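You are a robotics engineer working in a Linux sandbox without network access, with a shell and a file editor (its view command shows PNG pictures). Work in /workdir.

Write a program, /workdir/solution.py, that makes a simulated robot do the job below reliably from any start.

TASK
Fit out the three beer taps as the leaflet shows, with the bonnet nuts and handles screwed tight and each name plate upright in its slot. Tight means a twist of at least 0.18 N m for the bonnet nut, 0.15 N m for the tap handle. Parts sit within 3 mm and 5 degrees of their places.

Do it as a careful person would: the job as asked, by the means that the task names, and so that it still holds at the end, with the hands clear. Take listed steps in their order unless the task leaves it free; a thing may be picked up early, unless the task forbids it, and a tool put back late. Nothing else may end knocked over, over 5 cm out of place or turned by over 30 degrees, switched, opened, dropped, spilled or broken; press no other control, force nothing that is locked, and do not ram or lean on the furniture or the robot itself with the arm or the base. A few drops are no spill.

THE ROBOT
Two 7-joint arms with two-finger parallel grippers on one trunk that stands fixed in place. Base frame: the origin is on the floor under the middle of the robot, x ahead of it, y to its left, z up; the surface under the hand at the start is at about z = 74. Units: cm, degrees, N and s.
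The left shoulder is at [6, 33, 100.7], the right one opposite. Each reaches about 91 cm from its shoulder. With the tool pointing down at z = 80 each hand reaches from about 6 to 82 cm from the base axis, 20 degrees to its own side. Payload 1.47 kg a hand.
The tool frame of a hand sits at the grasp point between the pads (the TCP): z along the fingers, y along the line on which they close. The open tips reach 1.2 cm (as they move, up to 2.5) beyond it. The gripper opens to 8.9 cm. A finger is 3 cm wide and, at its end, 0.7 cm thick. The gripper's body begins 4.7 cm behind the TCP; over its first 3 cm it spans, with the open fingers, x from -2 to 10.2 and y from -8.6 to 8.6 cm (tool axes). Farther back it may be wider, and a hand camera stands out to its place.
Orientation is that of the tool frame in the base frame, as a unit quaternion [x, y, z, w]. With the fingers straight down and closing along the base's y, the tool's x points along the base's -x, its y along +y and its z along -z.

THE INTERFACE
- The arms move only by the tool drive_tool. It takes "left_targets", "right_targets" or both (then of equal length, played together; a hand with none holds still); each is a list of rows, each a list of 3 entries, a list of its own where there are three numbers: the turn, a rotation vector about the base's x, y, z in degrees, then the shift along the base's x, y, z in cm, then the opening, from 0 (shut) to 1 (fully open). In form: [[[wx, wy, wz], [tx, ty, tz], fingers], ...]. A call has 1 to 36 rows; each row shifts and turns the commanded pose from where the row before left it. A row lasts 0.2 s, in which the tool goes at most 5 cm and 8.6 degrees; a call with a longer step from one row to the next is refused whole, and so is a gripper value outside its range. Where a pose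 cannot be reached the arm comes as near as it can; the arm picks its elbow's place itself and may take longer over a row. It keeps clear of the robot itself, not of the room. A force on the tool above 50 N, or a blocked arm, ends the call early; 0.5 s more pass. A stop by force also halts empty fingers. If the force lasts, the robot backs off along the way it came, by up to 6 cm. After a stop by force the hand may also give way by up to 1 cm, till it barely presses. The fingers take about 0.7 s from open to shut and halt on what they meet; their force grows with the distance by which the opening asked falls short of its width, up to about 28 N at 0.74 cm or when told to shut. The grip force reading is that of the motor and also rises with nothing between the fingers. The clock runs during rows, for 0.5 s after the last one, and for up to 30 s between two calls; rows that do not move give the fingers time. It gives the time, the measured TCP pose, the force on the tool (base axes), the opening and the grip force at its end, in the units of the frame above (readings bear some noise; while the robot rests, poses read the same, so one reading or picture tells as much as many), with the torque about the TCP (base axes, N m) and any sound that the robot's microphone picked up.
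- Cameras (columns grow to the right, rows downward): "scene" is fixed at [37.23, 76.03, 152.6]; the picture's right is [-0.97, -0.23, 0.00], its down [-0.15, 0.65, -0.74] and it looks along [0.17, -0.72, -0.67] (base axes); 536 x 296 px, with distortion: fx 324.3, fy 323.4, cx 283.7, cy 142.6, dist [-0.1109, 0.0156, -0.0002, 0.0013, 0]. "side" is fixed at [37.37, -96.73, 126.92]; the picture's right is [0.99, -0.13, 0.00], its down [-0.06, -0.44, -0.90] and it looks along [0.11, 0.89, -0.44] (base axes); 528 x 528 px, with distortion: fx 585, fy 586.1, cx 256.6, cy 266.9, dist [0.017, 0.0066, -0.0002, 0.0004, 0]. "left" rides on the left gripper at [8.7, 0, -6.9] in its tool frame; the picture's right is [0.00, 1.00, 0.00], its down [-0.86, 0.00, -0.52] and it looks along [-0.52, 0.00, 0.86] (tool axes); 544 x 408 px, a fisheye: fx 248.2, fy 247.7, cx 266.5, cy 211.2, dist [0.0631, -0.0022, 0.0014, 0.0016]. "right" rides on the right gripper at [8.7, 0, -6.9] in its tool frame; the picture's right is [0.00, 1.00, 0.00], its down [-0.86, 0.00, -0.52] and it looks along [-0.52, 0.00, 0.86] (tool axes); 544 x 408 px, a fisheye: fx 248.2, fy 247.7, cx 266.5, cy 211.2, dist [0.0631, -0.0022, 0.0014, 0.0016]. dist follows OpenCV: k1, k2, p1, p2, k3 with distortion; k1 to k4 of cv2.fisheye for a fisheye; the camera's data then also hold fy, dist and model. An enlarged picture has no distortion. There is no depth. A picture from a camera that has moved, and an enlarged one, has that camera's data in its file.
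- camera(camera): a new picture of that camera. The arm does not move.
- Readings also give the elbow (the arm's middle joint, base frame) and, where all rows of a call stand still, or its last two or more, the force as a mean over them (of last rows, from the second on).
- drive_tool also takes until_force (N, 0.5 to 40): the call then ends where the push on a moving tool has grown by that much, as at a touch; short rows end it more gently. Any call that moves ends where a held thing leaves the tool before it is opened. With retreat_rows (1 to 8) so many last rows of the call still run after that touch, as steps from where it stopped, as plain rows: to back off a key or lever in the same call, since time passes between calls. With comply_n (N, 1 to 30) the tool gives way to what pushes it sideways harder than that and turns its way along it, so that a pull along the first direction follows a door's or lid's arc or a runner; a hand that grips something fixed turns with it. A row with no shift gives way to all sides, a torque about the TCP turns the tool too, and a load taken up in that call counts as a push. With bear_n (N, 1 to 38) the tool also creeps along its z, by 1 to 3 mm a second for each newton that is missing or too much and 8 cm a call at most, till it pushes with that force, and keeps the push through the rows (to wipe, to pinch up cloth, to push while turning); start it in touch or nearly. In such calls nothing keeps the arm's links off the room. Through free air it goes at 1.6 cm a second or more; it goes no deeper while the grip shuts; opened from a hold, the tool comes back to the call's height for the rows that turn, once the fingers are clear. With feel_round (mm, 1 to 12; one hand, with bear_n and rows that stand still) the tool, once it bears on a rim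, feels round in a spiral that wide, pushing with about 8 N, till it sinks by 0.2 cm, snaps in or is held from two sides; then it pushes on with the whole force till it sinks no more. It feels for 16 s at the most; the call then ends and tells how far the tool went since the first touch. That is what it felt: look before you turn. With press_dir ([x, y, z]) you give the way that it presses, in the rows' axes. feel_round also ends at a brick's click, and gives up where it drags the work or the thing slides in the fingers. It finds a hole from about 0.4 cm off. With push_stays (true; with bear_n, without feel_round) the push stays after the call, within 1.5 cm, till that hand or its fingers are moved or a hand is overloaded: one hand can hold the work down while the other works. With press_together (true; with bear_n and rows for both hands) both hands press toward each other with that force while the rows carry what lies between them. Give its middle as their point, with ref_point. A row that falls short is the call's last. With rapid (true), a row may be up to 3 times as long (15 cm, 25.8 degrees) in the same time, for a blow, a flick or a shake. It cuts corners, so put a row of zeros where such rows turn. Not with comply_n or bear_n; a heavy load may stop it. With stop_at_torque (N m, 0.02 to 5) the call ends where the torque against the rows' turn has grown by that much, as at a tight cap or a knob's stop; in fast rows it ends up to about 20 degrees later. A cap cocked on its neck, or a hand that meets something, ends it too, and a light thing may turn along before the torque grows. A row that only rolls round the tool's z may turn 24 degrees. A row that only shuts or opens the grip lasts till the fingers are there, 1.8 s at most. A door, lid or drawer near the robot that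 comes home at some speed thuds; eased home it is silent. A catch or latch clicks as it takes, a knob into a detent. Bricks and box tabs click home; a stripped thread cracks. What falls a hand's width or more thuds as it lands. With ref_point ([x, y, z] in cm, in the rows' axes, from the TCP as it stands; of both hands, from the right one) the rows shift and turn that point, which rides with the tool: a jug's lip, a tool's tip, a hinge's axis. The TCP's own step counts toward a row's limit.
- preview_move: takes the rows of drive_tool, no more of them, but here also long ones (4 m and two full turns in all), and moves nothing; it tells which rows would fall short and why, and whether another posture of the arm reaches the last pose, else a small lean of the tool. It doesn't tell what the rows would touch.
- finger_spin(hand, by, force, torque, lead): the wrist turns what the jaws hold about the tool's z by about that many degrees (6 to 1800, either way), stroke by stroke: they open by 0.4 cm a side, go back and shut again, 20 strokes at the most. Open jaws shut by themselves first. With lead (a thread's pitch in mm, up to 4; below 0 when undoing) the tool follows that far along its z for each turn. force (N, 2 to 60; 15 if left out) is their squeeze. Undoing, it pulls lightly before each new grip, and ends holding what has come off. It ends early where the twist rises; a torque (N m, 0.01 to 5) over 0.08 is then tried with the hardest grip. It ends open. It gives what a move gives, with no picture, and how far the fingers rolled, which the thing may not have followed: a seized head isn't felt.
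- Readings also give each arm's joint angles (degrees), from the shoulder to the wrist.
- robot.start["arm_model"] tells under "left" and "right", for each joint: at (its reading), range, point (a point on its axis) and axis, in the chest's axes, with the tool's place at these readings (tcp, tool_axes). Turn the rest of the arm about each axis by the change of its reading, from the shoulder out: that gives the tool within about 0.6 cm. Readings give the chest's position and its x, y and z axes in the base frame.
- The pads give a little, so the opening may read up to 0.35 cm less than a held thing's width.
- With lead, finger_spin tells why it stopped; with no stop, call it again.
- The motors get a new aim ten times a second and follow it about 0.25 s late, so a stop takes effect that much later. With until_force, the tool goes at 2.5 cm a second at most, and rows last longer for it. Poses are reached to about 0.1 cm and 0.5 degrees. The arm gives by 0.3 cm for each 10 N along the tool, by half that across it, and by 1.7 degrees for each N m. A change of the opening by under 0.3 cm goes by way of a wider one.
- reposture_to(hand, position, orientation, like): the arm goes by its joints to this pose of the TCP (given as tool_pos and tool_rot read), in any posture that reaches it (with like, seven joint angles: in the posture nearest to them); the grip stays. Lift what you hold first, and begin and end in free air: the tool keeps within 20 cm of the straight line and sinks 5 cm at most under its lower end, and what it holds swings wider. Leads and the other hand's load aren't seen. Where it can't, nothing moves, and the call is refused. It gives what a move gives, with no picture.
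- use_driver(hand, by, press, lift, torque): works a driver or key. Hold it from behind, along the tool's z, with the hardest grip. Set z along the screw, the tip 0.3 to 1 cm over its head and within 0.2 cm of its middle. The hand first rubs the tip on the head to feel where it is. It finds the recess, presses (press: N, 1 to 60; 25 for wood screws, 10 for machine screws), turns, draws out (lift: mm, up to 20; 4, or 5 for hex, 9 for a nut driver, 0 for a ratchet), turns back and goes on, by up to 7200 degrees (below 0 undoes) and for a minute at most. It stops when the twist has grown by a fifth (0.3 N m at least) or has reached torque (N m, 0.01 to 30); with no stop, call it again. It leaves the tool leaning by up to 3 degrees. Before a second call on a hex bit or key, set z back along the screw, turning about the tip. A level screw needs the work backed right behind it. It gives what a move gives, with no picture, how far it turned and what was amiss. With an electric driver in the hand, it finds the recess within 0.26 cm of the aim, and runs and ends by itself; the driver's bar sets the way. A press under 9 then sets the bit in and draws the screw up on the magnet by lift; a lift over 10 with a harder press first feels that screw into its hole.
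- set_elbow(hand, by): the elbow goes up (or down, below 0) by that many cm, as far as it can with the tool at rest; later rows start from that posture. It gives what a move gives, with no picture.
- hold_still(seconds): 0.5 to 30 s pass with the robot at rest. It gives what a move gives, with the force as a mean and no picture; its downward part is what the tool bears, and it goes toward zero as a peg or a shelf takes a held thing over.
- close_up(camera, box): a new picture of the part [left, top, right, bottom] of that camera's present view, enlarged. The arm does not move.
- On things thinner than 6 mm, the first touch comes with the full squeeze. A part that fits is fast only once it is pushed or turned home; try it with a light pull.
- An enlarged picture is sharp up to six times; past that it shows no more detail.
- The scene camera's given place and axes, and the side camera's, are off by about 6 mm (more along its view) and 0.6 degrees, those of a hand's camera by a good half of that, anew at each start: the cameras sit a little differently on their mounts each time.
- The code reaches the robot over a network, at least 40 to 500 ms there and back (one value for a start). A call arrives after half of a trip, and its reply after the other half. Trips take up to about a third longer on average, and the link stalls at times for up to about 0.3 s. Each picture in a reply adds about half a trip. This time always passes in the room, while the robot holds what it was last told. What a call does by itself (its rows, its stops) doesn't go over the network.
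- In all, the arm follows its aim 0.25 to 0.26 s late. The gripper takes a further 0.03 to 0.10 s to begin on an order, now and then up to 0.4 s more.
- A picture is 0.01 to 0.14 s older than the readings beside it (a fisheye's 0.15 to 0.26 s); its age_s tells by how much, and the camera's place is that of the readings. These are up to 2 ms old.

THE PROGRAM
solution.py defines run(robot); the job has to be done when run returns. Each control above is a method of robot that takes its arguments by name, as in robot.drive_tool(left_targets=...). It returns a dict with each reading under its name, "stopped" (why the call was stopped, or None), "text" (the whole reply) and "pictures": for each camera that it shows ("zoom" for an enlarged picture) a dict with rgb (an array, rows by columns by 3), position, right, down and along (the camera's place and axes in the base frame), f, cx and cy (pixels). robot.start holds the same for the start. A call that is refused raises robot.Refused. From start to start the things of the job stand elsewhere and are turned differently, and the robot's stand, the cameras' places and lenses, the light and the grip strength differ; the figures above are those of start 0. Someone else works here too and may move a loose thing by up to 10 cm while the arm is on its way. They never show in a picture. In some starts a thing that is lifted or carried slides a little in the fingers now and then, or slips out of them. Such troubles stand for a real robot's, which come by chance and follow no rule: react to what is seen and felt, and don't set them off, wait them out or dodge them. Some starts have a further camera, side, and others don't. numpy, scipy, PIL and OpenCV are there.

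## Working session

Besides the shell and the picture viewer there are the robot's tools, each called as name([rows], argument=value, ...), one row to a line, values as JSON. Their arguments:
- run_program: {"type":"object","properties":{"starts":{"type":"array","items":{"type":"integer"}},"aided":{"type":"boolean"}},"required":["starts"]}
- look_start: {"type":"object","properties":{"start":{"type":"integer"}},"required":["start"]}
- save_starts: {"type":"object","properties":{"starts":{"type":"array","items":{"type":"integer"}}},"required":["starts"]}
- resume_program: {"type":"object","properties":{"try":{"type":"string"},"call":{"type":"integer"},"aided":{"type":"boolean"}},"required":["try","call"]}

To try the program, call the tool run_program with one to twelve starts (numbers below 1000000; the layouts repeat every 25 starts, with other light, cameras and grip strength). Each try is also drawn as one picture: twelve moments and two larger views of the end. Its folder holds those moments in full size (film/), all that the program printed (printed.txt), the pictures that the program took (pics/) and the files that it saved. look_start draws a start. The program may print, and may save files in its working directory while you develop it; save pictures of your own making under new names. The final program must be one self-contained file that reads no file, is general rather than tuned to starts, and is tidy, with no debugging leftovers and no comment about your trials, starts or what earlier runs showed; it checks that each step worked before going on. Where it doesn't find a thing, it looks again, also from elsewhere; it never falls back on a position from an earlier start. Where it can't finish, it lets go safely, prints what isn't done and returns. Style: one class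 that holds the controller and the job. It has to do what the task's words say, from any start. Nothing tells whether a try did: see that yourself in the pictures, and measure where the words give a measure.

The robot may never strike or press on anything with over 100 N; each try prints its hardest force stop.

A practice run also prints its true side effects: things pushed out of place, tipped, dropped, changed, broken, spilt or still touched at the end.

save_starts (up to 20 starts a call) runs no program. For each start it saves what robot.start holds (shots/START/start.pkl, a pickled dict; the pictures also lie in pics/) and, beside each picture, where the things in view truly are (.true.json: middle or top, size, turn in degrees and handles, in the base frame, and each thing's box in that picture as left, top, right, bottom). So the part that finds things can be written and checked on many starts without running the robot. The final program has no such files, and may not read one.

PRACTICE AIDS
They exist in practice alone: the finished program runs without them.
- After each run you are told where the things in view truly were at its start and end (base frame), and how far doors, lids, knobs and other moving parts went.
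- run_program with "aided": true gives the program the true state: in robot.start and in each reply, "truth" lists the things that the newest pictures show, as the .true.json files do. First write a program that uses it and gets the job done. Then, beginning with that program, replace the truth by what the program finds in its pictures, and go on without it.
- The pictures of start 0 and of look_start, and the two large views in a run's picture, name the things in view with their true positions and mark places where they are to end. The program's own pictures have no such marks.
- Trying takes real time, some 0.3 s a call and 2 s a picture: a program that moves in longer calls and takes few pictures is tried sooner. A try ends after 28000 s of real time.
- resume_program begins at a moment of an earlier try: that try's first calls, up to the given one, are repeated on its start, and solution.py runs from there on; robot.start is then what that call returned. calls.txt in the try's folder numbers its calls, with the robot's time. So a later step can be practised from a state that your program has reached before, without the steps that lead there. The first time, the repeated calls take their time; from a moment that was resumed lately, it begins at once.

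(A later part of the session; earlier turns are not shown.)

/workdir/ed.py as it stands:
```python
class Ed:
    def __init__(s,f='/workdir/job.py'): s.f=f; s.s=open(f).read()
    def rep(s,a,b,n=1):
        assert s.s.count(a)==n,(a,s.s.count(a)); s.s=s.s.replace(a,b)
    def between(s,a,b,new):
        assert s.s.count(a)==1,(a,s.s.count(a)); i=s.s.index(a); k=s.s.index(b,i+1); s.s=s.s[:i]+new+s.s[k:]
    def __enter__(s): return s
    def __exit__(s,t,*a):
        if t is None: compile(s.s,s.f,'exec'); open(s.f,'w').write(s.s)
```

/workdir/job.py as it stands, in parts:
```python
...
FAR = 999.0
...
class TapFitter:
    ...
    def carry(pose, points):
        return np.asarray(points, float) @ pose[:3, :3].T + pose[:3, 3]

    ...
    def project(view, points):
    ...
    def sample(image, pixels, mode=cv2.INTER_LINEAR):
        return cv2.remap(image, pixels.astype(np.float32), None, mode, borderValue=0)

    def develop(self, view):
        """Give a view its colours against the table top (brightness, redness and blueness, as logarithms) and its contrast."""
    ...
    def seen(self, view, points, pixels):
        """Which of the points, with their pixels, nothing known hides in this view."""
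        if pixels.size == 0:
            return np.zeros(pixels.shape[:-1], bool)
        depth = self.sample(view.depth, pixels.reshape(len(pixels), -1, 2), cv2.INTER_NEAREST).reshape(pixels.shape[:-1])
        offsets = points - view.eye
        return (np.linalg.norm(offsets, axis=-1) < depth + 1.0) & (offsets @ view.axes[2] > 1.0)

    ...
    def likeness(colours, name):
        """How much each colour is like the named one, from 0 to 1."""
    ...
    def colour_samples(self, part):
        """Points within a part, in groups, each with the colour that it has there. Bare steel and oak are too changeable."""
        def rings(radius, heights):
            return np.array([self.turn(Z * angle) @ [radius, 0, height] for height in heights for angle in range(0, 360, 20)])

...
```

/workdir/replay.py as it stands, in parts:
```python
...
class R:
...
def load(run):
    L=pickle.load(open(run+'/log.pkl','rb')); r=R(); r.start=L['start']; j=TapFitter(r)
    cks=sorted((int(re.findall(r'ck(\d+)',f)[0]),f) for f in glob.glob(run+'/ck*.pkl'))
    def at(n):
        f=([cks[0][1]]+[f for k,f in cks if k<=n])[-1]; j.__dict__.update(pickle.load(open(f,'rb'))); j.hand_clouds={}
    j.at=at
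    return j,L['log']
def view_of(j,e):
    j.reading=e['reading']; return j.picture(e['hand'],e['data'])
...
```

View /workdir/m.png

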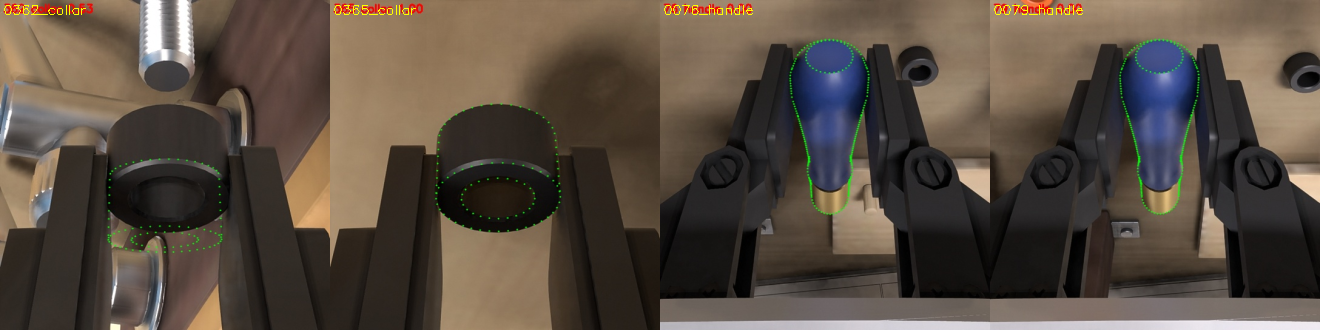

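```bash
cd /workdir; cp job.py job_v10.py; wc -l job.py; cat replay.py; grep -n "COLOURS" job.py; sed -n '/^COLOURS/,/^}/p' job.py; sed -n '/def has_colours/,/^    def /p' job.py; sed -n '/def measure_held/,/^    def /p' job.py
```

```text
2104 job.py
# replay logged pictures with the calibration of the run
import glob,re
from devjob import *
import types
class R:
    class Refused(Exception): pass
def load(run):
    L=pickle.load(open(run+'/log.pkl','rb')); r=R(); r.start=L['start']; j=TapFitter(r)
    cks=sorted((int(re.findall(r'ck(\d+)',f)[0]),f) for f in glob.glob(run+'/ck*.pkl'))
    def at(n):
        f=([cks[0][1]]+[f for k,f in cks if k<=n])[-1]; j.__dict__.update(pickle.load(open(f,'rb'))); j.hand_clouds={}
    j.at=at
    return j,L['log']
def view_of(j,e):
    j.reading=e['reading']; return j.picture(e['hand'],e['data'])
def true_centre(j,kind,pose,truth):
    c=j.carry(pose,Z*j.height(kind)/2); ts=[np.array(t['centre']) for t in truth if t.get('name')==NAME[kind] and 'centre' in t]
    return min(ts,key=lambda t:np.linalg.norm(t-c)) if ts else c+9
def draw(j,v,pose,edges,im=None,col=(0,255,0)):
    im=v.rgb[...,::-1].copy() if im is None else im
    for u in j.visible_edges(v,pose,edges)[1]: cv2.circle(im,tuple(int(x) for x in u*16),10,col,-1,cv2.LINE_AA,4)
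    return im
90:COLOURS = {
482:        hue, spread, least, most, darkest, brightest = COLOURS[name]
COLOURS = {
    "red": (5, 20, 0.22, 9, -9, 9), "green": (-163, 30, 0.16, 9, -9, 9), "blue": (115, 25, 0.33, 9, -9, 9),
    "orange": (-30, 20, 0.22, 9, -9, 9), "brass": (-72, 24, 0.24, 9, -9, 0), "oak": (-66, 22, 0.09, 0.3, -0.6, 9),
    "walnut": (72, 24, 0.07, 0.25, -0.9, 0.1), "steel": (120, 30, 0.09, 0.35, -0.75, 9),
    "paper": (120, 30, 0.08, 0.35, -0.4, 9), "black": (115, 55, 0.05, 0.4, -9, -0.6),
    "pale": (0, 999, 0, 0.1, 0.2, 9), "table": (0, 999, 0, 0.06, -9, 9)}


class TapFitter:
    """The controller and the job."""

    class Setback(Exception):
        """A step did not work as planned."""

    def __init__(self, robot):
        self.robot = robot
        self.reading = robot.start
        self.mount_error = {hand: np.zeros(6) for hand in HANDS}
        self.opening = {hand: min(FULL_OPENING, self.reading[hand + "_opening"]) for hand in HANDS}
        self.lens = {hand: robot.start["pictures"][hand] for hand in HANDS}
        chest = self.pose(self.reading["chest position"], np.array(self.reading["chest axes"]).T)
        self.arm = {}
        for hand, model in robot.start["arm_model"].items():
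            self.arm[hand] = SimpleNamespace(
                at=np.array(model["at"]), limits=np.array(model["range"]),
                points=self.carry(chest, np.array(model["point"])),
                axes=np.array(model["axis"]) @ chest[:3, :3].T,
                tool=chest @ self.pose(model["tcp"], np.array(model["tool_axes"]).T))
        self.table_colours = {hand: [] for hand in HANDS}
        self.hand_clouds = {}
        self.random = np.random.default_rng(0)
        self.block = None
        self.load = {hand: None for hand in HANDS}
        self.missed = {hand: [] for hand in HANDS}
        self.table = self.box([50, 0, TABLE - 5], [80, 90, 5])
        self.slots = []
        self.fixtures = {}
        kinds = [(kind, colour) for kind in ("plate", "handle") for colour in TAPS] + [("rail", "oak")]
        kinds += [("washer", "orange"), ("nut", "steel"), ("collar", "black")] * 3
        self.parts = [SimpleNamespace(kind=kind, colour=colour, pose=None, certainty=0.0, inspected=False, not_at=[], failed=[],
                                      fitted=False, given_up=False, doubted=False, turned=0.0, near=None)
                      for kind, colour in kinds]

    # ------------------------------------------------------------------ geometry

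    @staticmethod
    def turn(vector):
        """The matrix of a rotation vector."""
        angle = math.hypot(*vector) + 1e-12
        x, y, z = (float(value) / angle for value in vector)
        cross = np.array([[0, -z, y], [z, 0, -x], [-y, x, 0]])
        return IDENTITY + math.sin(math.radians(angle)) * cross + (1 - math.cos(math.radians(angle))) * cross @ cross

    @staticmethod
    def turn_of(matrix):
        """The rotation vector of a matrix."""
        return np.degrees(cv2.Rodrigues(np.ascontiguousarray(matrix[:3, :3]))[0].ravel())

    @staticmethod
    def pose(position=(0, 0, 0), axes=np.eye(3)):
        matrix = np.eye(4)
        matrix[:3, :3], matrix[:3, 3] = axes, position
        return matrix

    @staticmethod
    def carry(pose, points):
        return np.asarray(points, float) @ pose[:3, :3].T + pose[:3, 3]

    @staticmethod
    def unit(vectors):
        return vectors / np.maximum(np.linalg.norm(vectors, axis=-1, keepdims=True), 1e-9)

    def shifted(self, pose, by):
        return self.pose(pose[:3, 3] + by, pose[:3, :3])

    def spun(self, pose, toward):
        """The pose turned about its own z till its x comes nearest to a direction."""
        x, y, _ = toward @ pose[:3, :3]
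        return pose @ self.pose(axes=self.turn(Z * np.degrees(np.arctan2(y, x))))

    def downward(self, yaw, pitch=0.0, roll=0.0):
        """Tool axes with the fingers down; a positive pitch lowers the camera's side."""
        return self.turn(Z * yaw) @ self.turn(X * roll) @ self.turn(Y * (180 - pitch))

    def swing(self, start, end):
        """The least rotation vector that takes one direction to another."""
        axis = np.cross(start, end)
        return self.unit(axis) * np.degrees(np.arctan2(np.linalg.norm(axis), start @ end))

    # ------------------------------------------------------------------ the arms

    def forward(self, hand, angles):
        """The tool's pose, and each joint's point and axis, at these joint angles."""
        arm = self.arm[hand]
        axes, points = np.empty((7, 3)), np.empty((7, 3))
        rotation, offset = np.eye(3), np.zeros(3)
        for i, change in enumerate(angles - arm.at):
            axes[i], points[i] = rotation @ arm.axes[i], rotation @ arm.points[i] + offset
            step = self.turn(axes[i] * change)
            rotation, offset = step @ rotation, step @ (offset - points[i]) + points[i]
        return self.pose(offset, rotation) @ arm.tool, points, axes

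    def solve(self, hand, pose, angles, rounds=6, elbow_pull=0.0, reach=REACH):
        """Joint angles near the given ones for a pose, or None where the arm does not get there."""
        angles = np.array(angles, float)
        for _ in range(rounds):
            tool, points, axes = self.forward(hand, angles)
            error = np.r_[(pose[:3, 3] - tool[:3, 3]) / 20, np.radians(self.turn_of(pose @ np.linalg.inv(tool)))]
            if np.abs(error).max() < 0.004:
                return angles if np.linalg.norm(points[5] - points[1]) < reach else None
            jacobian = np.vstack([np.cross(axes, tool[:3, 3] - points).T / 20, axes.T])
            inverse = jacobian.T @ np.linalg.inv(jacobian @ jacobian.T + 0.002 * np.eye(6))
            upright = np.zeros(7)
            upright[2] = -elbow_pull * np.radians(angles[2])
            step = np.degrees(inverse @ (error - jacobian @ upright) + upright)
            angles += step * min(1.0, 25 / np.abs(step).max())
        return None

    def within_limits(self, hand, angles, margin=6.0):
        limits = self.arm[hand].limits
        return angles is not None and bool(np.all((angles > limits[:, 0] + margin) & (angles < limits[:, 1] - margin)))

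    def posture(self, hand, pose, margin=10.0):
        """Joint angles for a pose with the elbow up, or None where it is out of reach."""
        arm = self.arm[hand]
        out = pose[:3, 3] - WRIST_BACK * pose[:3, 2] - arm.points[1]
        if not 24 < np.linalg.norm(out) < REACH + WRIST_ASIDE:
            return None
        angles = np.array([np.degrees(np.arctan2(out[1], out[0])) * arm.axes[0, 2], 0, 0, 95, 0, 70, 0])
        tool, _, axes = self.forward(hand, angles)
        swung = self.turn(self.swing(tool[:3, 2], pose[:3, 2])) @ tool[:3, :3]
        angles[6] = self.turn_of(swung.T @ pose[:3, :3])[2] * np.sign(axes[6] @ tool[:3, 2])
        angles = self.solve(hand, pose, angles, rounds=14, elbow_pull=0.1)
        if angles is not None:
            angles[6] = (angles[6] + 180) % 360 - 180
        return angles if self.within_limits(hand, angles, margin) else None

    def line(self, start, end, extra_twist=0, step=4.5, turn=8.0):
        """Poses along a straight move, one for each row; extra_twist takes the wrist the other way round."""
        swing = self.swing(start[:3, 2], end[:3, 2])
        twist = self.turn_of((self.turn(swing) @ start[:3, :3]).T @ end[:3, :3])[2]
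        twist -= 360 * extra_twist * np.sign(twist)
        shift = end[:3, 3] - start[:3, 3]
        rows = int(max(1, np.ceil(np.linalg.norm(shift) / step), np.ceil(np.hypot(np.linalg.norm(swing), twist) / turn)))
        return [self.pose(start[:3, 3] + t * shift, self.turn(t * swing) @ start[:3, :3] @ self.turn(Z * t * twist))
                for t in np.arange(1, rows + 1) / rows]

    def can_follow(self, hand, poses, shapes):
        """Whether the arm can follow a path from where it stands, with its wrist clear of the shapes."""
        angles = self.joints(hand)
        points = self.forward(hand, angles)[1]
        wrists = [points[5]]
        for pose in poses:
            angles = self.solve(hand, pose, angles, reach=max(REACH, np.linalg.norm(points[5] - points[1]) + 0.1))
            if not self.within_limits(hand, angles, margin=1.0):
                return False
            wrists.append(self.forward(hand, angles)[1][5])
        gaps = self.distances(np.array(wrists), shapes, WRIST_ROOM)
        return gaps.min() > gaps[0] - 0.5

    # ------------------------------------------------------------------ moving

    def tool(self, hand):
        return self.pose(self.reading[hand + "_tool_pos"], Rotation.from_quat(self.reading[hand + "_tool_rot"]).as_matrix())

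    def joints(self, hand):
        return np.array(self.reading[hand + "_joint angles"], float)

    def call(self, name, **arguments):
        try:
            reply = getattr(self.robot, name)(**arguments)
        except self.robot.Refused as refusal:
            raise self.Setback("%s was refused: %s" % (name, refusal)) from refusal
        if "left_tool_pos" in reply:
            self.reading = reply
        return reply

    def follow(self, hand, poses, opening=None, **options):
        """Drive from where the tool stands through the poses, one row each. Returns why the arm stopped, or None."""
        if opening is not None:
            self.opening[hand] = opening
        fingers = float(self.opening[hand] / FULL_OPENING)
        rows = [[self.turn_of(pose[:3, :3] @ last[:3, :3].T).tolist(), (pose[:3, 3] - last[:3, 3]).tolist(), fingers]
                for last, pose in zip([self.tool(hand), *poses], poses)]
        for first in range(0, len(rows), 36):
            stopped = self.call("drive_tool", **{hand + "_targets": rows[first:first + 36]}, **options)["stopped"]
            if stopped:
                return stopped
        return None

    def grip(self, hand, opening):
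        self.follow(hand, [self.tool(hand)], opening)

    def creep(self, hand, goal, force=6, step=0.5):
        """A slow straight move that ends at a touch. Returns whether it met something."""
        return bool(self.follow(hand, self.line(self.tool(hand), goal, step=step, turn=3), until_force=force))

    def settle(self, hand, goal, tolerance=0.12):
        """Take out what is left of the way to a pose; the joints stick and slip, so each step stays short of it."""
        for _ in range(3):
            tool = self.tool(hand)
            shift, turn = goal[:3, 3] - tool[:3, 3], self.turn_of(goal @ np.linalg.inv(tool))
            distance = np.linalg.norm(shift)
            if distance < tolerance and np.linalg.norm(turn) < 0.7:
                return
            if self.creep(hand, self.nudged(tool, shift - self.unit(shift) * min(0.3 * distance, 0.08), turn)):
                return

    def roll(self, hand, degrees, step=23.0, **options):
        """Turn the tool about its own z. Returns how far it went and whether it was stopped."""
        start, rows = self.tool(hand), max(1, int(np.ceil(abs(degrees) / step)))
        poses = [start @ self.pose(axes=self.turn(Z * degrees * (row + 1) / rows)) for row in range(rows)]
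        stopped = self.follow(hand, poses, **options)
        went = self.turn_of(np.linalg.inv(start) @ self.tool(hand))[2]
        return (went - degrees / 2 + 180) % 360 - 180 + degrees / 2, bool(stopped)

    # ------------------------------------------------------------------ cameras

    def picture(self, hand, data):
        """A picture with its camera tied to the tool's reading."""
        view = SimpleNamespace(
            hand=hand, rgb=data.get("rgb"), given_axes=np.array([data["right"], data["down"], data["along"]], float),
            focal=np.array([data["f"], data.get("fy", data["f"])]), centre=np.array([data["cx"], data["cy"]]),
            fisheye=data["dist"] if data.get("model") == "fisheye" else None,
            tool=self.tool(hand), opening=self.reading[hand + "_opening"], contrasts=None)
        self.mounted(view)
        view.depth = self.hand_mask(view) * np.float32(FAR)
        return view

    def mounted(self, view):
        """Set a view's place and axes from the calibration of its camera."""
        error = self.mount_error[view.hand]
        view.eye = self.carry(view.tool, MOUNT + error[:3])
        view.axes = view.given_axes @ self.turn(view.tool[:3, :3] @ error[3:]).T
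        return view

    def snapshot(self, hand):
        return self.picture(hand, self.call("camera", camera=hand)["pictures"][hand])

    def close_up(self, hand, point, radius):
        """An enlarged picture of the given radius round a point."""
        right, down, along = LENS_AXES @ self.tool(hand)[:3, :3].T
        view = self.picture(hand, dict(self.lens[hand], right=right, down=down, along=along))
        size = np.array(view.rgb.shape[1::-1])
        half = int(np.clip(view.focal[0] * radius / np.linalg.norm(point - view.eye), 45, size.min() // 2))
        middle = np.clip(self.project(view, point), half, size - half).astype(int)
        box = [*(middle - half).tolist(), *(middle + half).tolist()]
        return self.picture(hand, self.call("close_up", camera=hand, box=box)["pictures"]["zoom"])

    @staticmethod
    def project(view, points):
        local = (np.asarray(points, float) - view.eye) @ view.axes.T
        if view.fisheye is None:
            scale = 1 / np.maximum(local[..., 2], 1e-3)
        else:
            radius = np.maximum(np.hypot(local[..., 0], local[..., 1]), 1e-9)
            angle = np.minimum(np.arctan2(radius, local[..., 2]), 1.6)
            scale = angle * np.polyval([*view.fisheye[::-1], 1], angle ** 2) / radius
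        return local[..., :2] * scale[..., None] * view.focal + view.centre

    def viewpoints(self, eye, target):
        """Tool poses that put the camera at eye, with the target in the part of the picture that no finger hides."""
        sight = self.turn(Y * 10) @ LENS_AXES[2]
< truncated lines 290-1827 >
...e by stroke, and tighten it."""
        kind, thread = KINDS[part.kind], THREADS[part.kind]
        top, stop = entry[:3, 3] + Z * thread.grip, 360 * thread.turns - 100
        hand = self.come_over(top, kind.width + SLACK)
        seated = False
        for _ in range(12):
            self.take_hold(hand, part, top - Z * thread.pitch * min(part.turned / 360, thread.turns))
            if seated or part.turned > stop - 80:
                break
            self.follow(hand, [self.shifted(self.tool(hand), -0.15 * Z)], kind.width - 0.4)
            went, seated = self.roll(hand, min(self.wrist_room(hand)[1], stop - part.turned), stop_at_torque=0.12)
            part.turned += went
            self.note("stroke", round(part.turned), seated)
        tight = False
        for force, margin in TIGHTENING:
            if not tight:
                reply = self.call("finger_spin", hand=hand, by=360, force=force, torque=thread.tight + margin, lead=10 * thread.pitch)
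                self.note("spin", reply["stopped"], reply["fingers rolled"], reply["strokes"])
                self.opening[hand] = max(reply[hand + "_opening"], kind.width + SLACK)
                tight = "torque asked" in (reply["stopped"] or "")
        self.tested(hand, part)
        self.back_away(hand)
        part.pose = self.shifted(entry, -Z * thread.pitch * thread.turns * (1.0 if tight else 0.5))
        self.confirm(part, hand)
        if not tight:
            raise self.Setback("the %s does not get tight" % part.kind)

    def tested(self, hand, part):
        pass

    def come_over(self, place, opening):
        """Bring a hand that reaches a place from straight above to just over it, and return that hand."""
        poses = [self.pose(place + Z * 4, self.downward(yaw)) for yaw in range(0, 360, 20)]
        for spare, hand in itertools.product((2, 0), sorted(HANDS, key=self.is_parked)):
            if self.posture(hand, self.shifted(poses[9], X * spare)) is not None:
                self.make_way(hand)
                self.opening[hand] = opening
                poses.sort(key=lambda pose: -np.sum(pose[:3, :3] * self.tool(hand)[:3, :3]))
                self.travel_to_any(hand, (pose for pose in poses if self.posture(hand, pose, margin=15) is not None), down=4)
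                return hand
        raise self.Setback("no hand reaches a tap from above")

    def sits(self, hand, part):
        """Whether an enlarged picture shows a part where it is taken to be; a plate may lean a little in its slot."""
        view, edges = self.portrait(hand, part), self.edges_of(part.kind, 1.7 if part.kind == "plate" else -1)
        fits = [self.fit([view], edges, lambda values: self.nudged(part.pose, values[:3], values[3:] + Y * lean),
                         [0.1, 0.1, 0.3, 1, 1, 0.3], (0.3, 0.2, 0.12, 0.08)) for lean in (0, 3, -3) if not lean or part.kind == "plate"]
        pose, share = max(fits, key=lambda result: result[1])
        self.seen_at(view, part, pose, edges, share)
        return (share > KINDS[part.kind].seated and np.linalg.norm(pose[:3, 3] - part.pose[:3, 3]) < 0.45
                and self.has_colours(view, pose, self.colour_samples(part)[:1]))

    def confirm(self, part, hand=None):
        """Check that a part is on its seat: with the hand that is there, and in doubt from a better place."""
        part.fitted = hand is not None and self.sits(hand, part)
        if not part.fitted:
            hand = self.face(part)
            part.fitted = hand is None or self.sits(hand, part)
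        if not part.fitted:
            self.lose(part, self.middle(part))

    @staticmethod
    def lose(part, near):
        """Forget where a part is, but for the place round which to look for it."""
        part.pose, part.near, part.inspected, part.doubted, part.failed, part.turned = None, near, False, True, [], 0.0

    def take_hold(self, hand, part, place):
        """Open, roll the wrist back as far as it goes and centre the hand on the place."""
        self.opening[hand] = KINDS[part.kind].width + SLACK
        if self.reading[hand + "_opening"] < self.opening[hand] - 0.3:
            self.grip(hand, self.opening[hand])
        self.roll(hand, min(0, self.wrist_room(hand)[0]))
        axes = self.tool(hand)[:3, :3]
        self.settle(hand, self.pose(place, self.turn(self.swing(axes[:, 2], -Z)) @ axes), 0.17)

    # ------------------------------------------------------------------ the job

    def choose_part(self, kind, tap):
        if kind in RINGS:
            loose = [part for part in self.parts if part.kind == kind and not part.fitted]
            return max(loose, key=lambda part: (not part.given_up, -FAR if part.pose is None else part.pose[1, 3]))
        return next(part for part in self.parts if part.kind == kind and part.colour in (tap, "oak"))

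    def clear_the_way(self, behind):
        """Look after the turned parts behind the block's face, or those before it, the last needed first."""
        for part in sorted(self.parts, key=lambda part: -ORDER.index(part.kind)):
            if part.kind in PROFILES and part.pose is not None and behind == (self.middle(part)[0] > self.block[0, 3] - BLOCK[0]):
                self.attempt(self.keep_clear, part, tries=3)

    def keep_clear(self, part):
        """Move a part that would hinder the work at the levers, or be shut in by the rail and the plates."""
        self.clear_doubts()
        for _ in range(3):
            if part.pose is None:
                self.locate(part)
            if self.can_stay(part):
                return
            self.note("free", part.kind, self.middle(part) - self.block[:3, 3])
            self.free(part)

    def can_stay(self, part):
        """Whether a part is clear of the levers and can be taken when its turn comes, even if it is a little off."""
        levers = [self.rod(self.carry(self.block, LEVER + Y * y - 4 * Z), self.carry(self.block, LEVER + Y * y), 8) for y in TAPS.values()]
        shapes = [shape for kind, tap in self.steps() if kind in BOXES
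                  for shape in self.placed(self.seat(kind, tap).poses[0], self.part_shapes(kind))]
        for shape in shapes:
            shape.half = shape.half + 0.7
        shapes += self.obstacles(without=[part] + [other for other in self.parts if ORDER.index(other.kind) < ORDER.index(part.kind)])
        target = self.seat(part.kind, part.colour if part.colour in TAPS else "green")
        pose, verdict = part.pose, self.distances(self.part_cloud(part.kind, part.pose), levers).min() > 0
        for way in (X, -X, Y, -Y):
            part.pose = self.shifted(pose, 0.5 * way)
            verdict = verdict and any(self.transfers(part, target, shapes))
        part.pose = pose
        return verdict

    def fit_part(self, part, tap):
        """Put a part on its seat and, if it has a thread, screw it tight."""
        target = self.seat(part.kind, tap)
        if part.pose is None and part.near is not None and np.linalg.norm((part.near - target.poses[0][:3, 3])[:2]) < 3.5:
            part.pose = target.poses[0]
            self.confirm(part)
        self.clear_doubts()
        for _ in range(6):
            if not part.fitted:
                hand = self.fetch(part, target)
                if hand is None:
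                    self.note("free", part.kind, self.middle(part) - self.block[:3, 3])
                    self.free(part)
                    continue
                self.put_on(hand, target)
                self.confirm(part, hand)
            if part.fitted and part.kind in THREADS:
                self.screw(part, target.poses[0])
            if part.fitted:
                return
        raise self.Setback("the %s could not be brought to its seat" % part.kind)

    def recover(self):
        """After a setback, get the hands empty and clear."""
        for hand, part in self.load.items():
            for place in self.open_places(part) if self.eased(hand) else []:
                if self.can_place(hand, part, part.in_hand, place):
                    with contextlib.suppress(self.Setback):
                        self.set_aside(hand, place)
                        self.locate(part)
                    if not self.eased(hand):
                        break
            if self.is_laden(hand):
                self.creep(hand, self.shifted(self.tool(hand), Z * (TABLE - self.tool(hand)[2, 3])), force=3)
                self.grip(hand, min(FULL_OPENING, self.reading[hand + "_opening"] + SLACK))
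            if self.load[hand] is not None:
                self.load[hand] = None
                self.lose(part, self.tool(hand)[:3, 3])
                self.back_away(hand)

    def is_laden(self, hand):
        """Whether the part that a hand took still keeps its fingers apart, in whatever way."""
        return self.load[hand] is not None and self.reading[hand + "_opening"] > 0.25

    def eased(self, hand):
        """Raise a laden hand off whatever it may press on. Returns whether it holds its part as it should."""
        if self.is_laden(hand):
            self.creep(hand, self.shifted(self.tool(hand), Z * 4), force=12, step=1.0)
        return self.holds(hand)

    def attempt(self, step, *arguments, tries=7):
        """Do a step, and do it again after a setback. Returns None, or what went wrong last."""
        for _ in range(tries):
            try:
                self.recover()
                step(*arguments)
                return None
            except Exception as setback:
                trouble = str(setback)
                self.note("SETBACK", trouble, setback)
        return trouble

    def steps(self):
        return [("rail", None)] + [("plate", tap) for tap in ("green", "blue", "red")] + [
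            (kind, tap) for kind in ("washer", "nut", "collar", "handle") for tap in TAPS]

    def work(self):
        """Go through the leaflet's steps, leave the hands empty and clear, and print what is not done."""
        trouble = self.attempt(self.survey, tries=3)
        if trouble:
            print("Nothing is fitted: %s." % trouble)
            return
        for part in self.parts:
            part.doubted = part.pose is None
        self.clear_doubts()
        self.clear_the_way(behind=True)
        undone = {}
        for kind, tap in self.steps():
            needed = [("rail", None)] if kind == "plate" else [(other, tap) for other in RINGS]
            if any(step in undone for step in needed):
                trouble = "the part under it is missing"
            else:
                part = self.choose_part(kind, tap)
                trouble = self.attempt(self.fit_part, part, tap)
                part.given_up = bool(trouble)
            if trouble:
                undone[kind, tap] = trouble
            else:
                self.missed = {hand: [] for hand in HANDS}
            if kind == "rail":
                self.clear_the_way(behind=False)
        for hand in HANDS:
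            self.attempt(self.park, hand, tries=3)
        for (kind, tap), trouble in undone.items():
            print("Not done: the %s%s (%s)." % (kind, " of the %s tap" % tap if tap else "", trouble))


def run(robot):
    TapFitter(robot).work()
    def has_colours(self, view, pose, samples):
        """Whether the near side of a thing at a pose has its colours, wherever a view shows enough of it to tell."""
        for name, points in samples:
            points = self.carry(pose, points[points[:, :2] @ self.carry(np.linalg.inv(pose), view.eye)[:2] >= 0])[None]
            pixels = self.project(view, points)
            seen = self.seen(view, points, pixels)
            if seen.mean() > 0.3 and self.likeness(self.sample(view.colours, pixels)[seen], name).mean() < 0.18:
                return False
        return True

    def portrait(self, hand, part):
    def measure_held(self, hand):
        """Find in an enlarged picture how the held part sits in the fingers. Returns by how much that has changed."""
        part, tool = self.load[hand], self.tool(hand)
        view = self.develop(self.close_up(hand, self.carry(tool @ part.in_hand, KINDS[part.kind].watch), KINDS[part.kind].view))
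        if part.kind != "rail":
            view.depth[:] = FAR
        self.occlude([view], self.obstacles(skip=tuple(self.fixtures)))
        edges, samples, known = self.edges_of(part.kind), self.colour_samples(part), tool @ part.in_hand
        pads = self.shifted(tool, self.carry(known, Z * KINDS[part.kind].hold) - tool[:3, 3])

        def slid(pose, shift, turn):
            return pads @ self.pose(shift, self.turn(turn)) @ np.linalg.inv(pads) @ pose

        def refined(near):
            """The best pose near one, the share of its edges borne out, and its worth, which a long slide lessens."""
            spread = [0.3, 0.1, 0.2, 3 if part.kind == "handle" else 0.5, 3, 0.5]
            pose, share = self.fit([view], edges, lambda values: slid(near, values[:3], values[3:]), spread, (0.2, 0.12, 0.08))
            share *= self.has_colours(view, pose, samples)
            slide = np.linalg.inv(pads) @ pose @ np.linalg.inv(known) @ pads
            return pose, share, share - np.linalg.norm(slide[:3, 3]) / 30 - np.linalg.norm(self.turn_of(slide)) / 250

        def by_edges(turn):
            reach = 1.6 if part.kind in RINGS else 2.8
            shifts = self.grid([-reach] * 2, [reach] * 2, 0, 0.13).reshape(-1, 3)[:, [0, 2, 1]] @ tool[:3, :3].T
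            turned = slid(known, 0 * Z, Y * turn)
            return self.search([view], edges, [self.shifted(turned, shift) for shift in shifts], 0.13)[0]

        def by_colours(turn):
            masks = np.dstack([0.3 * self.likeness(view.colours, name) for name, _ in samples]).astype(np.float32)
            near = slid(known, 0 * Z, Y * turn)
            for size in (1.0, 0.6, 0.35, 0.2):
                slides = self.random.normal(size=(1500, 6)) * [1.0, 0, 1.0, 4, 9, 0] * size
                slides[len(slides) // 2] = 0
                poses = [slid(near, slide[:3], slide[3:]) for slide in slides]
                near, _ = self.search([SimpleNamespace(**{**vars(view), "contrasts": masks})], edges, poses, 0.6 * size)
            return near

        pose, share, worth = refined(known)
        searched, enough = (by_colours, 0.9) if part.kind == "handle" else (by_edges, 0.8)
        for turn in (0, 5, -5, 10, -10, 16, -16, 23, -23):
            if share < enough:
                pose, share, worth = max((pose, share, worth), refined(searched(turn)), key=lambda result: result[2])
        self.seen_at(view, part, pose, edges, share)
        if share < KINDS[part.kind].sure:
            raise self.Setback("the %s is not seen in the fingers" % part.kind)
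        slide = np.linalg.inv(known) @ pose
        change = max(np.linalg.norm(slide[:3, 3]), np.linalg.norm(self.turn_of(slide)) / 14)
        if change > 0.25 or part.kind not in RINGS:
            part.in_hand = np.linalg.inv(tool) @ pose
        return change

    def seen_at(self, view, part, pose, edges, share):
```

```bash
cd /workdir; cat col2.py; grep -n "    def " job.py | awk '{print $1,$3}' | sed 's/(.*//' | tr '\n' ' '
```

```text
from replay import *
import collections
G=collections.defaultdict(list)
for run in sorted(glob.glob('runs/035_*')+glob.glob('runs/022_*')+glob.glob('runs/023_*')):
    if not os.path.exists(run+'/log.pkl'): continue
    j,L=load(run); sh={int(m[0]):float(m[1]) for m in re.findall(r'#(\d+) t\S+ seen \w+ \w* ([\d.]+)',open(run+'/log.txt').read())}
    for e in L:
        k=e.get('kind')
        if k in (None,'rail','nut') or sh.get(e['n'],0)<KINDS[k].seated: continue
        j.at(e['n']); v=j.develop(view_of(j,e)); pose=e['pose']
        if e['held']: v.depth[:]=FAR
        else: j.occlude([v],j.fixtures['taps'])
        mode='held' if e['held'] else 'seat' if pose[2,3]>81 else 'loose'
        best=[]
        for col in {'washer':['orange'],'collar':['black']}.get(k,list(TAPS)):
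            fs=[]
            for name,pts in j.colour_samples(SimpleNamespace(kind=k,colour=col))[:2 if e['held'] else 1]:
                pts=j.carry(pose,pts[pts[:,:2]@j.carry(np.linalg.inv(pose),v.eye)[:2]>=0])[None]; px=j.project(v,pts); s=j.seen(v,pts,px)
                fs.append(j.likeness(j.sample(v.colours,px)[s],name).mean() if s.mean()>.3 else 2)
            best.append(min(fs))
        G[k,mode].append((round(float(max(best)),2),run[5:8]+run[14:],e['n'],sh[e['n']]))
for k,v in sorted(G.items()): print(k,len(v),'unseen',sum(x[0]==2 for x in v),sorted(v)[:5])
104: __init__ 136: turn 144: turn_of 149: pose 155: carry 159: unit 162: shifted 165: spun 170: downward 174: swing 181: forward 192: solve 208: within_limits 212: posture 227: line 237: can_follow 252: tool 255: joints 258: call 267: follow 280: grip 283: creep 287: settle 298: roll 308: picture 319: mounted 326: snapshot 329: close_up 340: project 350: viewpoints 360: box 363: rod 371: placed 374: skin 384: tip 388: hand_shapes 410: hand_mask 425: grid 430: sample 433: develop 445: occlude 460: seen 468: overhead 480: likeness 489: grounded 502: spot 531: framed 537: tap_shapes 549: find_block 556: find_furniture 578: part_shapes 587: part_cloud 590: patterns 613: candidates 619: find_parts 634: strokes 643: prism_edges 652: lathe_edges 672: rectangle 675: block_edges 684: visible_edges 694: contrasts 701: match 722: fit 728: misses 750: search 764: nudged 767: around 773: calibrate 775: place 792: obstacles 800: distances 823: hand_cloud 831: moving_cloud 838: clearances 844: within_reach 852: routes 864: plan_route 888: go_to 897: travel 906: is_parked 909: park 917: travel_to_any 926: is_wound 931: unwind 935: rise 947: reposture 960: swing_to_any 972: view_from 987: wide_view 990: survey 1016: note_fixtures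 1022: table_area 1025: views_of_block 1036: make_way 1040: part_edges 1058: edges_of 1060: edges 1066: height 1069: middle 1073: stance 1080: stood 1085: guesses 1102: colour_samples 1104: rings 1113: has_colours 1123: portrait 1129: measure 1131: edges_at 1134: searched 1139: fitted 1162: measure_held 1172: slid 1175: refined 1183: by_edges 1189: by_colours 1213: seen_at 1216: face 1238: inspect 1248: exchange 1264: locate 1284: clear_doubts 1291: rule_out 1297: search_views 1316: grasp_pose 1323: holds_on 1340: grasps 1369: backed 1372: gaps 1385: free_grasps 1399: end_on 1403: lift_path 1413: placings 1431: can_place 1435: has_failed 1438: transfers 1460: seat 1468: room 1477: open_places 1493: open_place 1510: holds 1514: fetch 1527: seize 1542: hover 1559: adjusted 1570: approach 1583: take 1600: width_at 1607: let_go 1613: back_away 1619: bring 1636: put_on 1657: put_down 1669: note 1674: leaning 1679: touches 1693: hooks 1709: clear_contacts 1722: slides 1740: drags 1757: drag 1776: rail_way 1788: withdrawals 1819: withdraw 1830: is_low 1833: move_aside 1843: set_aside 1846: way_out 1857: free 1883: wrist_room 1889: screw 1917: tested 1920: come_over 1932: sits 1942: confirm 1952: lose 1956: take_hold 1967: choose_part 1973: clear_the_way 1979: keep_clear 1990: can_stay 2006: fit_part 2028: recover 2046: is_laden 2050: eased 2056: attempt 2068: steps 2072: work 
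```

```bash
cd /workdir; sed -n '480,488p;1102,1112p' job.py; cat > col3.py <<'E'
from replay import *
for run,ns in (('runs/037_start151',(76,79,82)),('runs/037_start150',(362,))):
    j,L=load(run)
    for e in L:
        if e.get('kind') and e['n'] in ns:
            k=e['kind']; j.at(e['n']); v=j.develop(view_of(j,e)); pose=e['pose']; v.depth[:]=FAR
            for name,pts in j.colour_samples(SimpleNamespace(kind=k,colour='blue' if k=='handle' else 'black')):
                pts=j.carry(pose,pts[pts[:,:2]@j.carry(np.linalg.inv(pose),v.eye)[:2]>=0])[None]; px=j.project(v,pts); s=j.seen(v,pts,px)
                c=j.sample(v.colours,px)[s]
                print(run,e['n'],name,round(s.mean(),2),round(j.likeness(c,name).mean(),2),np.median(c,0).round(2))
E
python3 col3.py
```

```text
    def likeness(colours, name):
        """How much each colour is like the named one, from 0 to 1."""
        hue, spread, least, most, darkest, brightest = COLOURS[name]
        light, strength = colours[..., 0], np.hypot(colours[..., 1], colours[..., 2])
        off = np.abs((np.degrees(np.arctan2(colours[..., 2], colours[..., 1])) - hue + 180) % 360 - 180)
        ramps = [(spread - off) / 12, (strength - least) / (0.6 * least + 1e-3), (most - strength) / (0.4 * most),
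                 (light - darkest) / 0.3, (brightest - light) / 0.3]
        return np.prod([np.clip(ramp + 0.5, 0, 1) for ramp in ramps], axis=0)

    def colour_samples(self, part):
        """Points within a part, in groups, each with the colour that it has there. Bare steel and oak are too changeable."""
        def rings(radius, heights):
            return np.array([self.turn(Z * angle) @ [radius, 0, height] for height in heights for angle in range(0, 360, 20)])

        if part.kind == "plate":
            return [(part.colour, self.grid((-2.6, 1.9), (2.7, 5.1), 0, 0.4).reshape(-1, 3)[:, [2, 0, 1]])]
        if part.kind == "handle":
            return [(part.colour, rings(0.8, range(3, 9))), ("brass", rings(0.75, (0.25, 0.7, 1.2)))]
        return [(part.colour, rings(0.72, (0.15, 0.4, 0.65)))] * (part.kind in ("washer", "collar"))

runs/037_start151 76 blue 1.0 1.0 [-0.36 -0.24  0.58]
runs/037_start151 76 brass 1.0 0.0 [ 0.26  0.02 -0.19]
runs/037_start151 79 blue 1.0 1.0 [-0.25 -0.24  0.57]
runs/037_start151 79 brass 1.0 0.0 [ 0.35  0.02 -0.18]
runs/037_start151 82 blue 1.0 1.0 [-0.31 -0.26  0.61]
runs/037_start151 82 brass 1.0 0.0 [ 0.32  0.02 -0.14]
runs/037_start150 362 black 1.0 0.92 [-0.87 -0.1   0.19]
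```

```bash
cd /workdir; python3 - <<'E'
from ed import Ed
with Ed() as e:
    e.rep('''"pale": (0, 999, 0, 0.1, 0.2, 9),''','''"ferrule": (-76, 34, 0.1, 9, -9, 9), "pale": (0, 999, 0, 0.1, 0.2, 9),''')
    e.rep('''("brass", rings(0.75, (0.25, 0.7, 1.2)))]''','''("ferrule", rings(0.75, (0.25, 0.7, 1.2)))]''')
    e.rep('''for name, _ in samples]).astype(np.float32)''','''for name in (part.colour, "brass", "ferrule")]).astype(np.float32)''')
E
grep -n "colour_samples\|\"brass\"" job.py | cut -c1-170; python3 col3.py; sed -i "s/glob.glob('runs\/035_\*')+glob.glob('runs\/022_\*')+glob.glob('runs\/023_\*')/glob.glob('runs\/037_*')/" col2.py; (timeout 500 python3 t16.py 9 15 2>&1 | tail -8 | cut -c1-250) & timeout 500 python3 col2.py | cut -c1-300; wait
```

```text
92:    "orange": (-30, 20, 0.22, 9, -9, 9), "brass": (-72, 24, 0.24, 9, -9, 0), "oak": (-66, 22, 0.09, 0.3, -0.6, 9),
602:            lying = [(part.colour, 1.3, (3, 9, -0.6, 0.6), 0.7), ("brass", 1.0, (0.2, 1.6, -0.5, 0.5), 0.3)]
603:            return [(standing + [("brass", 0.9, (-0.5, 0.5, -0.5, 0.5), 0.25)], [0], np.eye(4)),
1102:    def colour_samples(self, part):
1157:        if share < KINDS[part.kind].sure or not any(self.has_colours(view, pose, self.colour_samples(part)[:1]) for view in views):
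1169:        edges, samples, known = self.edges_of(part.kind), self.colour_samples(part), tool @ part.in_hand
1190:            masks = np.dstack([0.3 * self.likeness(view.colours, name) for name in (part.colour, "brass", "ferrule")]).astype(np.float32)
1940:                and self.has_colours(view, pose, self.colour_samples(part)[:1]))
runs/037_start151 76 blue 1.0 1.0 [-0.36 -0.24  0.58]
runs/037_start151 76 ferrule 1.0 0.93 [ 0.26  0.02 -0.19]
runs/037_start151 79 blue 1.0 1.0 [-0.25 -0.24  0.57]
runs/037_start151 79 ferrule 1.0 0.93 [ 0.35  0.02 -0.18]
runs/037_start151 82 blue 1.0 1.0 [-0.31 -0.26  0.61]
runs/037_start151 82 ferrule 1.0 0.85 [ 0.32  0.02 -0.14]
runs/037_start150 362 black 1.0 0.92 [-0.87 -0.1   0.19]
('collar', 'held') 38 unseen 0 [(0.46, '037153', 56, 0.98), (0.72, '037153', 391, 1.0), (0.73, '037162', 378, 0.96), (0.77, '037150', 365, 1.0), (0.78, '037151', 451, 0.9)]
('collar', 'loose') 45 unseen 0 [(0.21, '037159', 757, 0.96), (0.23, '037159', 725, 0.98), (0.31, '037163', 354, 1.0), (0.36, '037151', 443, 0.99), (0.36, '037165', 380, 0.97)]
('collar', 'seat') 36 unseen 0 [(0.69, '037153', 430, 0.85), (0.78, '037161', 440, 0.96), (0.81, '037163', 367, 1.0), (0.82, '037153', 413, 0.59), (0.82, '037154', 374, 0.89)]
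('handle', 'held') 47 unseen 0 [(0.57, '037165', 58, 0.95), (0.88, '037160', 248, 0.95), (0.91, '037160', 246, 0.92), (0.91, '037162', 498, 0.98), (0.95, '037150', 472, 0.96)]
('handle', 'loose') 70 unseen 1 [(0.46, '037159', 106, 1.0), (0.54, '037159', 82, 1.0), (0.65, '037159', 80, 0.95), (0.98, '037160', 231, 0.96), (1.0, '037150', 423, 0.96)]
('handle', 'seat') 70 unseen 0 [(1.0, '037150', 436, 0.99), (1.0, '037150', 462, 0.98), (1.0, '037150', 478, 0.95), (1.0, '037150', 504, 0.98), (1.0, '037150', 550, 0.97)]
('plate', 'held') 37 unseen 0 [(0.76, '037153', 146, 0.98), (0.76, '037160', 293, 0.93), (0.76, '037165', 128, 0.98), (0.78, '037160', 277, 0.99), (0.79, '037158', 114, 1.0)]
('plate', 'loose') 36 unseen 0 [(0.75, '037161', 111, 0.98), (0.75, '037162', 80, 0.98), (0.77, '037151', 121, 0.98), (0.77, '037151', 138, 0.98), (0.77, '037165', 104, 0.97)]
('plate', 'seat') 35 unseen 0 [(0.75, '037151', 136, 0.99), (0.75, '037165', 133, 0.98), (0.76, '037158', 103, 1.0), (0.76, '037162', 96, 1.0), (0.76, '037162', 111, 1.0)]
('washer', 'held') 41 unseen 0 [(0.59, '037150', 188, 0.98), (0.61, '037163', 171, 0.97), (0.64, '037159', 553, 0.91), (0.65, '037150', 172, 0.92), (0.67, '037162', 137, 0.85)]
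('washer', 'loose') 56 unseen 0 [(0.41, '037153', 88, 0.78), (0.59, '037158', 123, 1.0), (0.66, '037152', 155, 1.0), (0.67, '037161', 189, 1.0), (0.67, '037165', 202, 1.0)]
('washer', 'seat') 36 unseen 0 [(0.78, '037159', 558, 1.0), (0.79, '037151', 182, 1.0), (0.89, '037150', 178, 1.0), (0.89, '037152', 138, 1.0), (0.9, '037153', 228, 1.0)]
9 68s sim 594 R | free handle [-7.25 18.2   4.7 ] | down handle [-23.  12.] | free handle [-5.45 -3.3   4.7 ] | down handle [-23. -12.] | free collar [-6.35  6.6   0.5 ] | drag True -> [-16.5   3.9] | R | R | R | R
15 51s sim 522 free handle [ 8.25 23.9   1.2 ] | down handle [-17. -21.] | R | R | R
```

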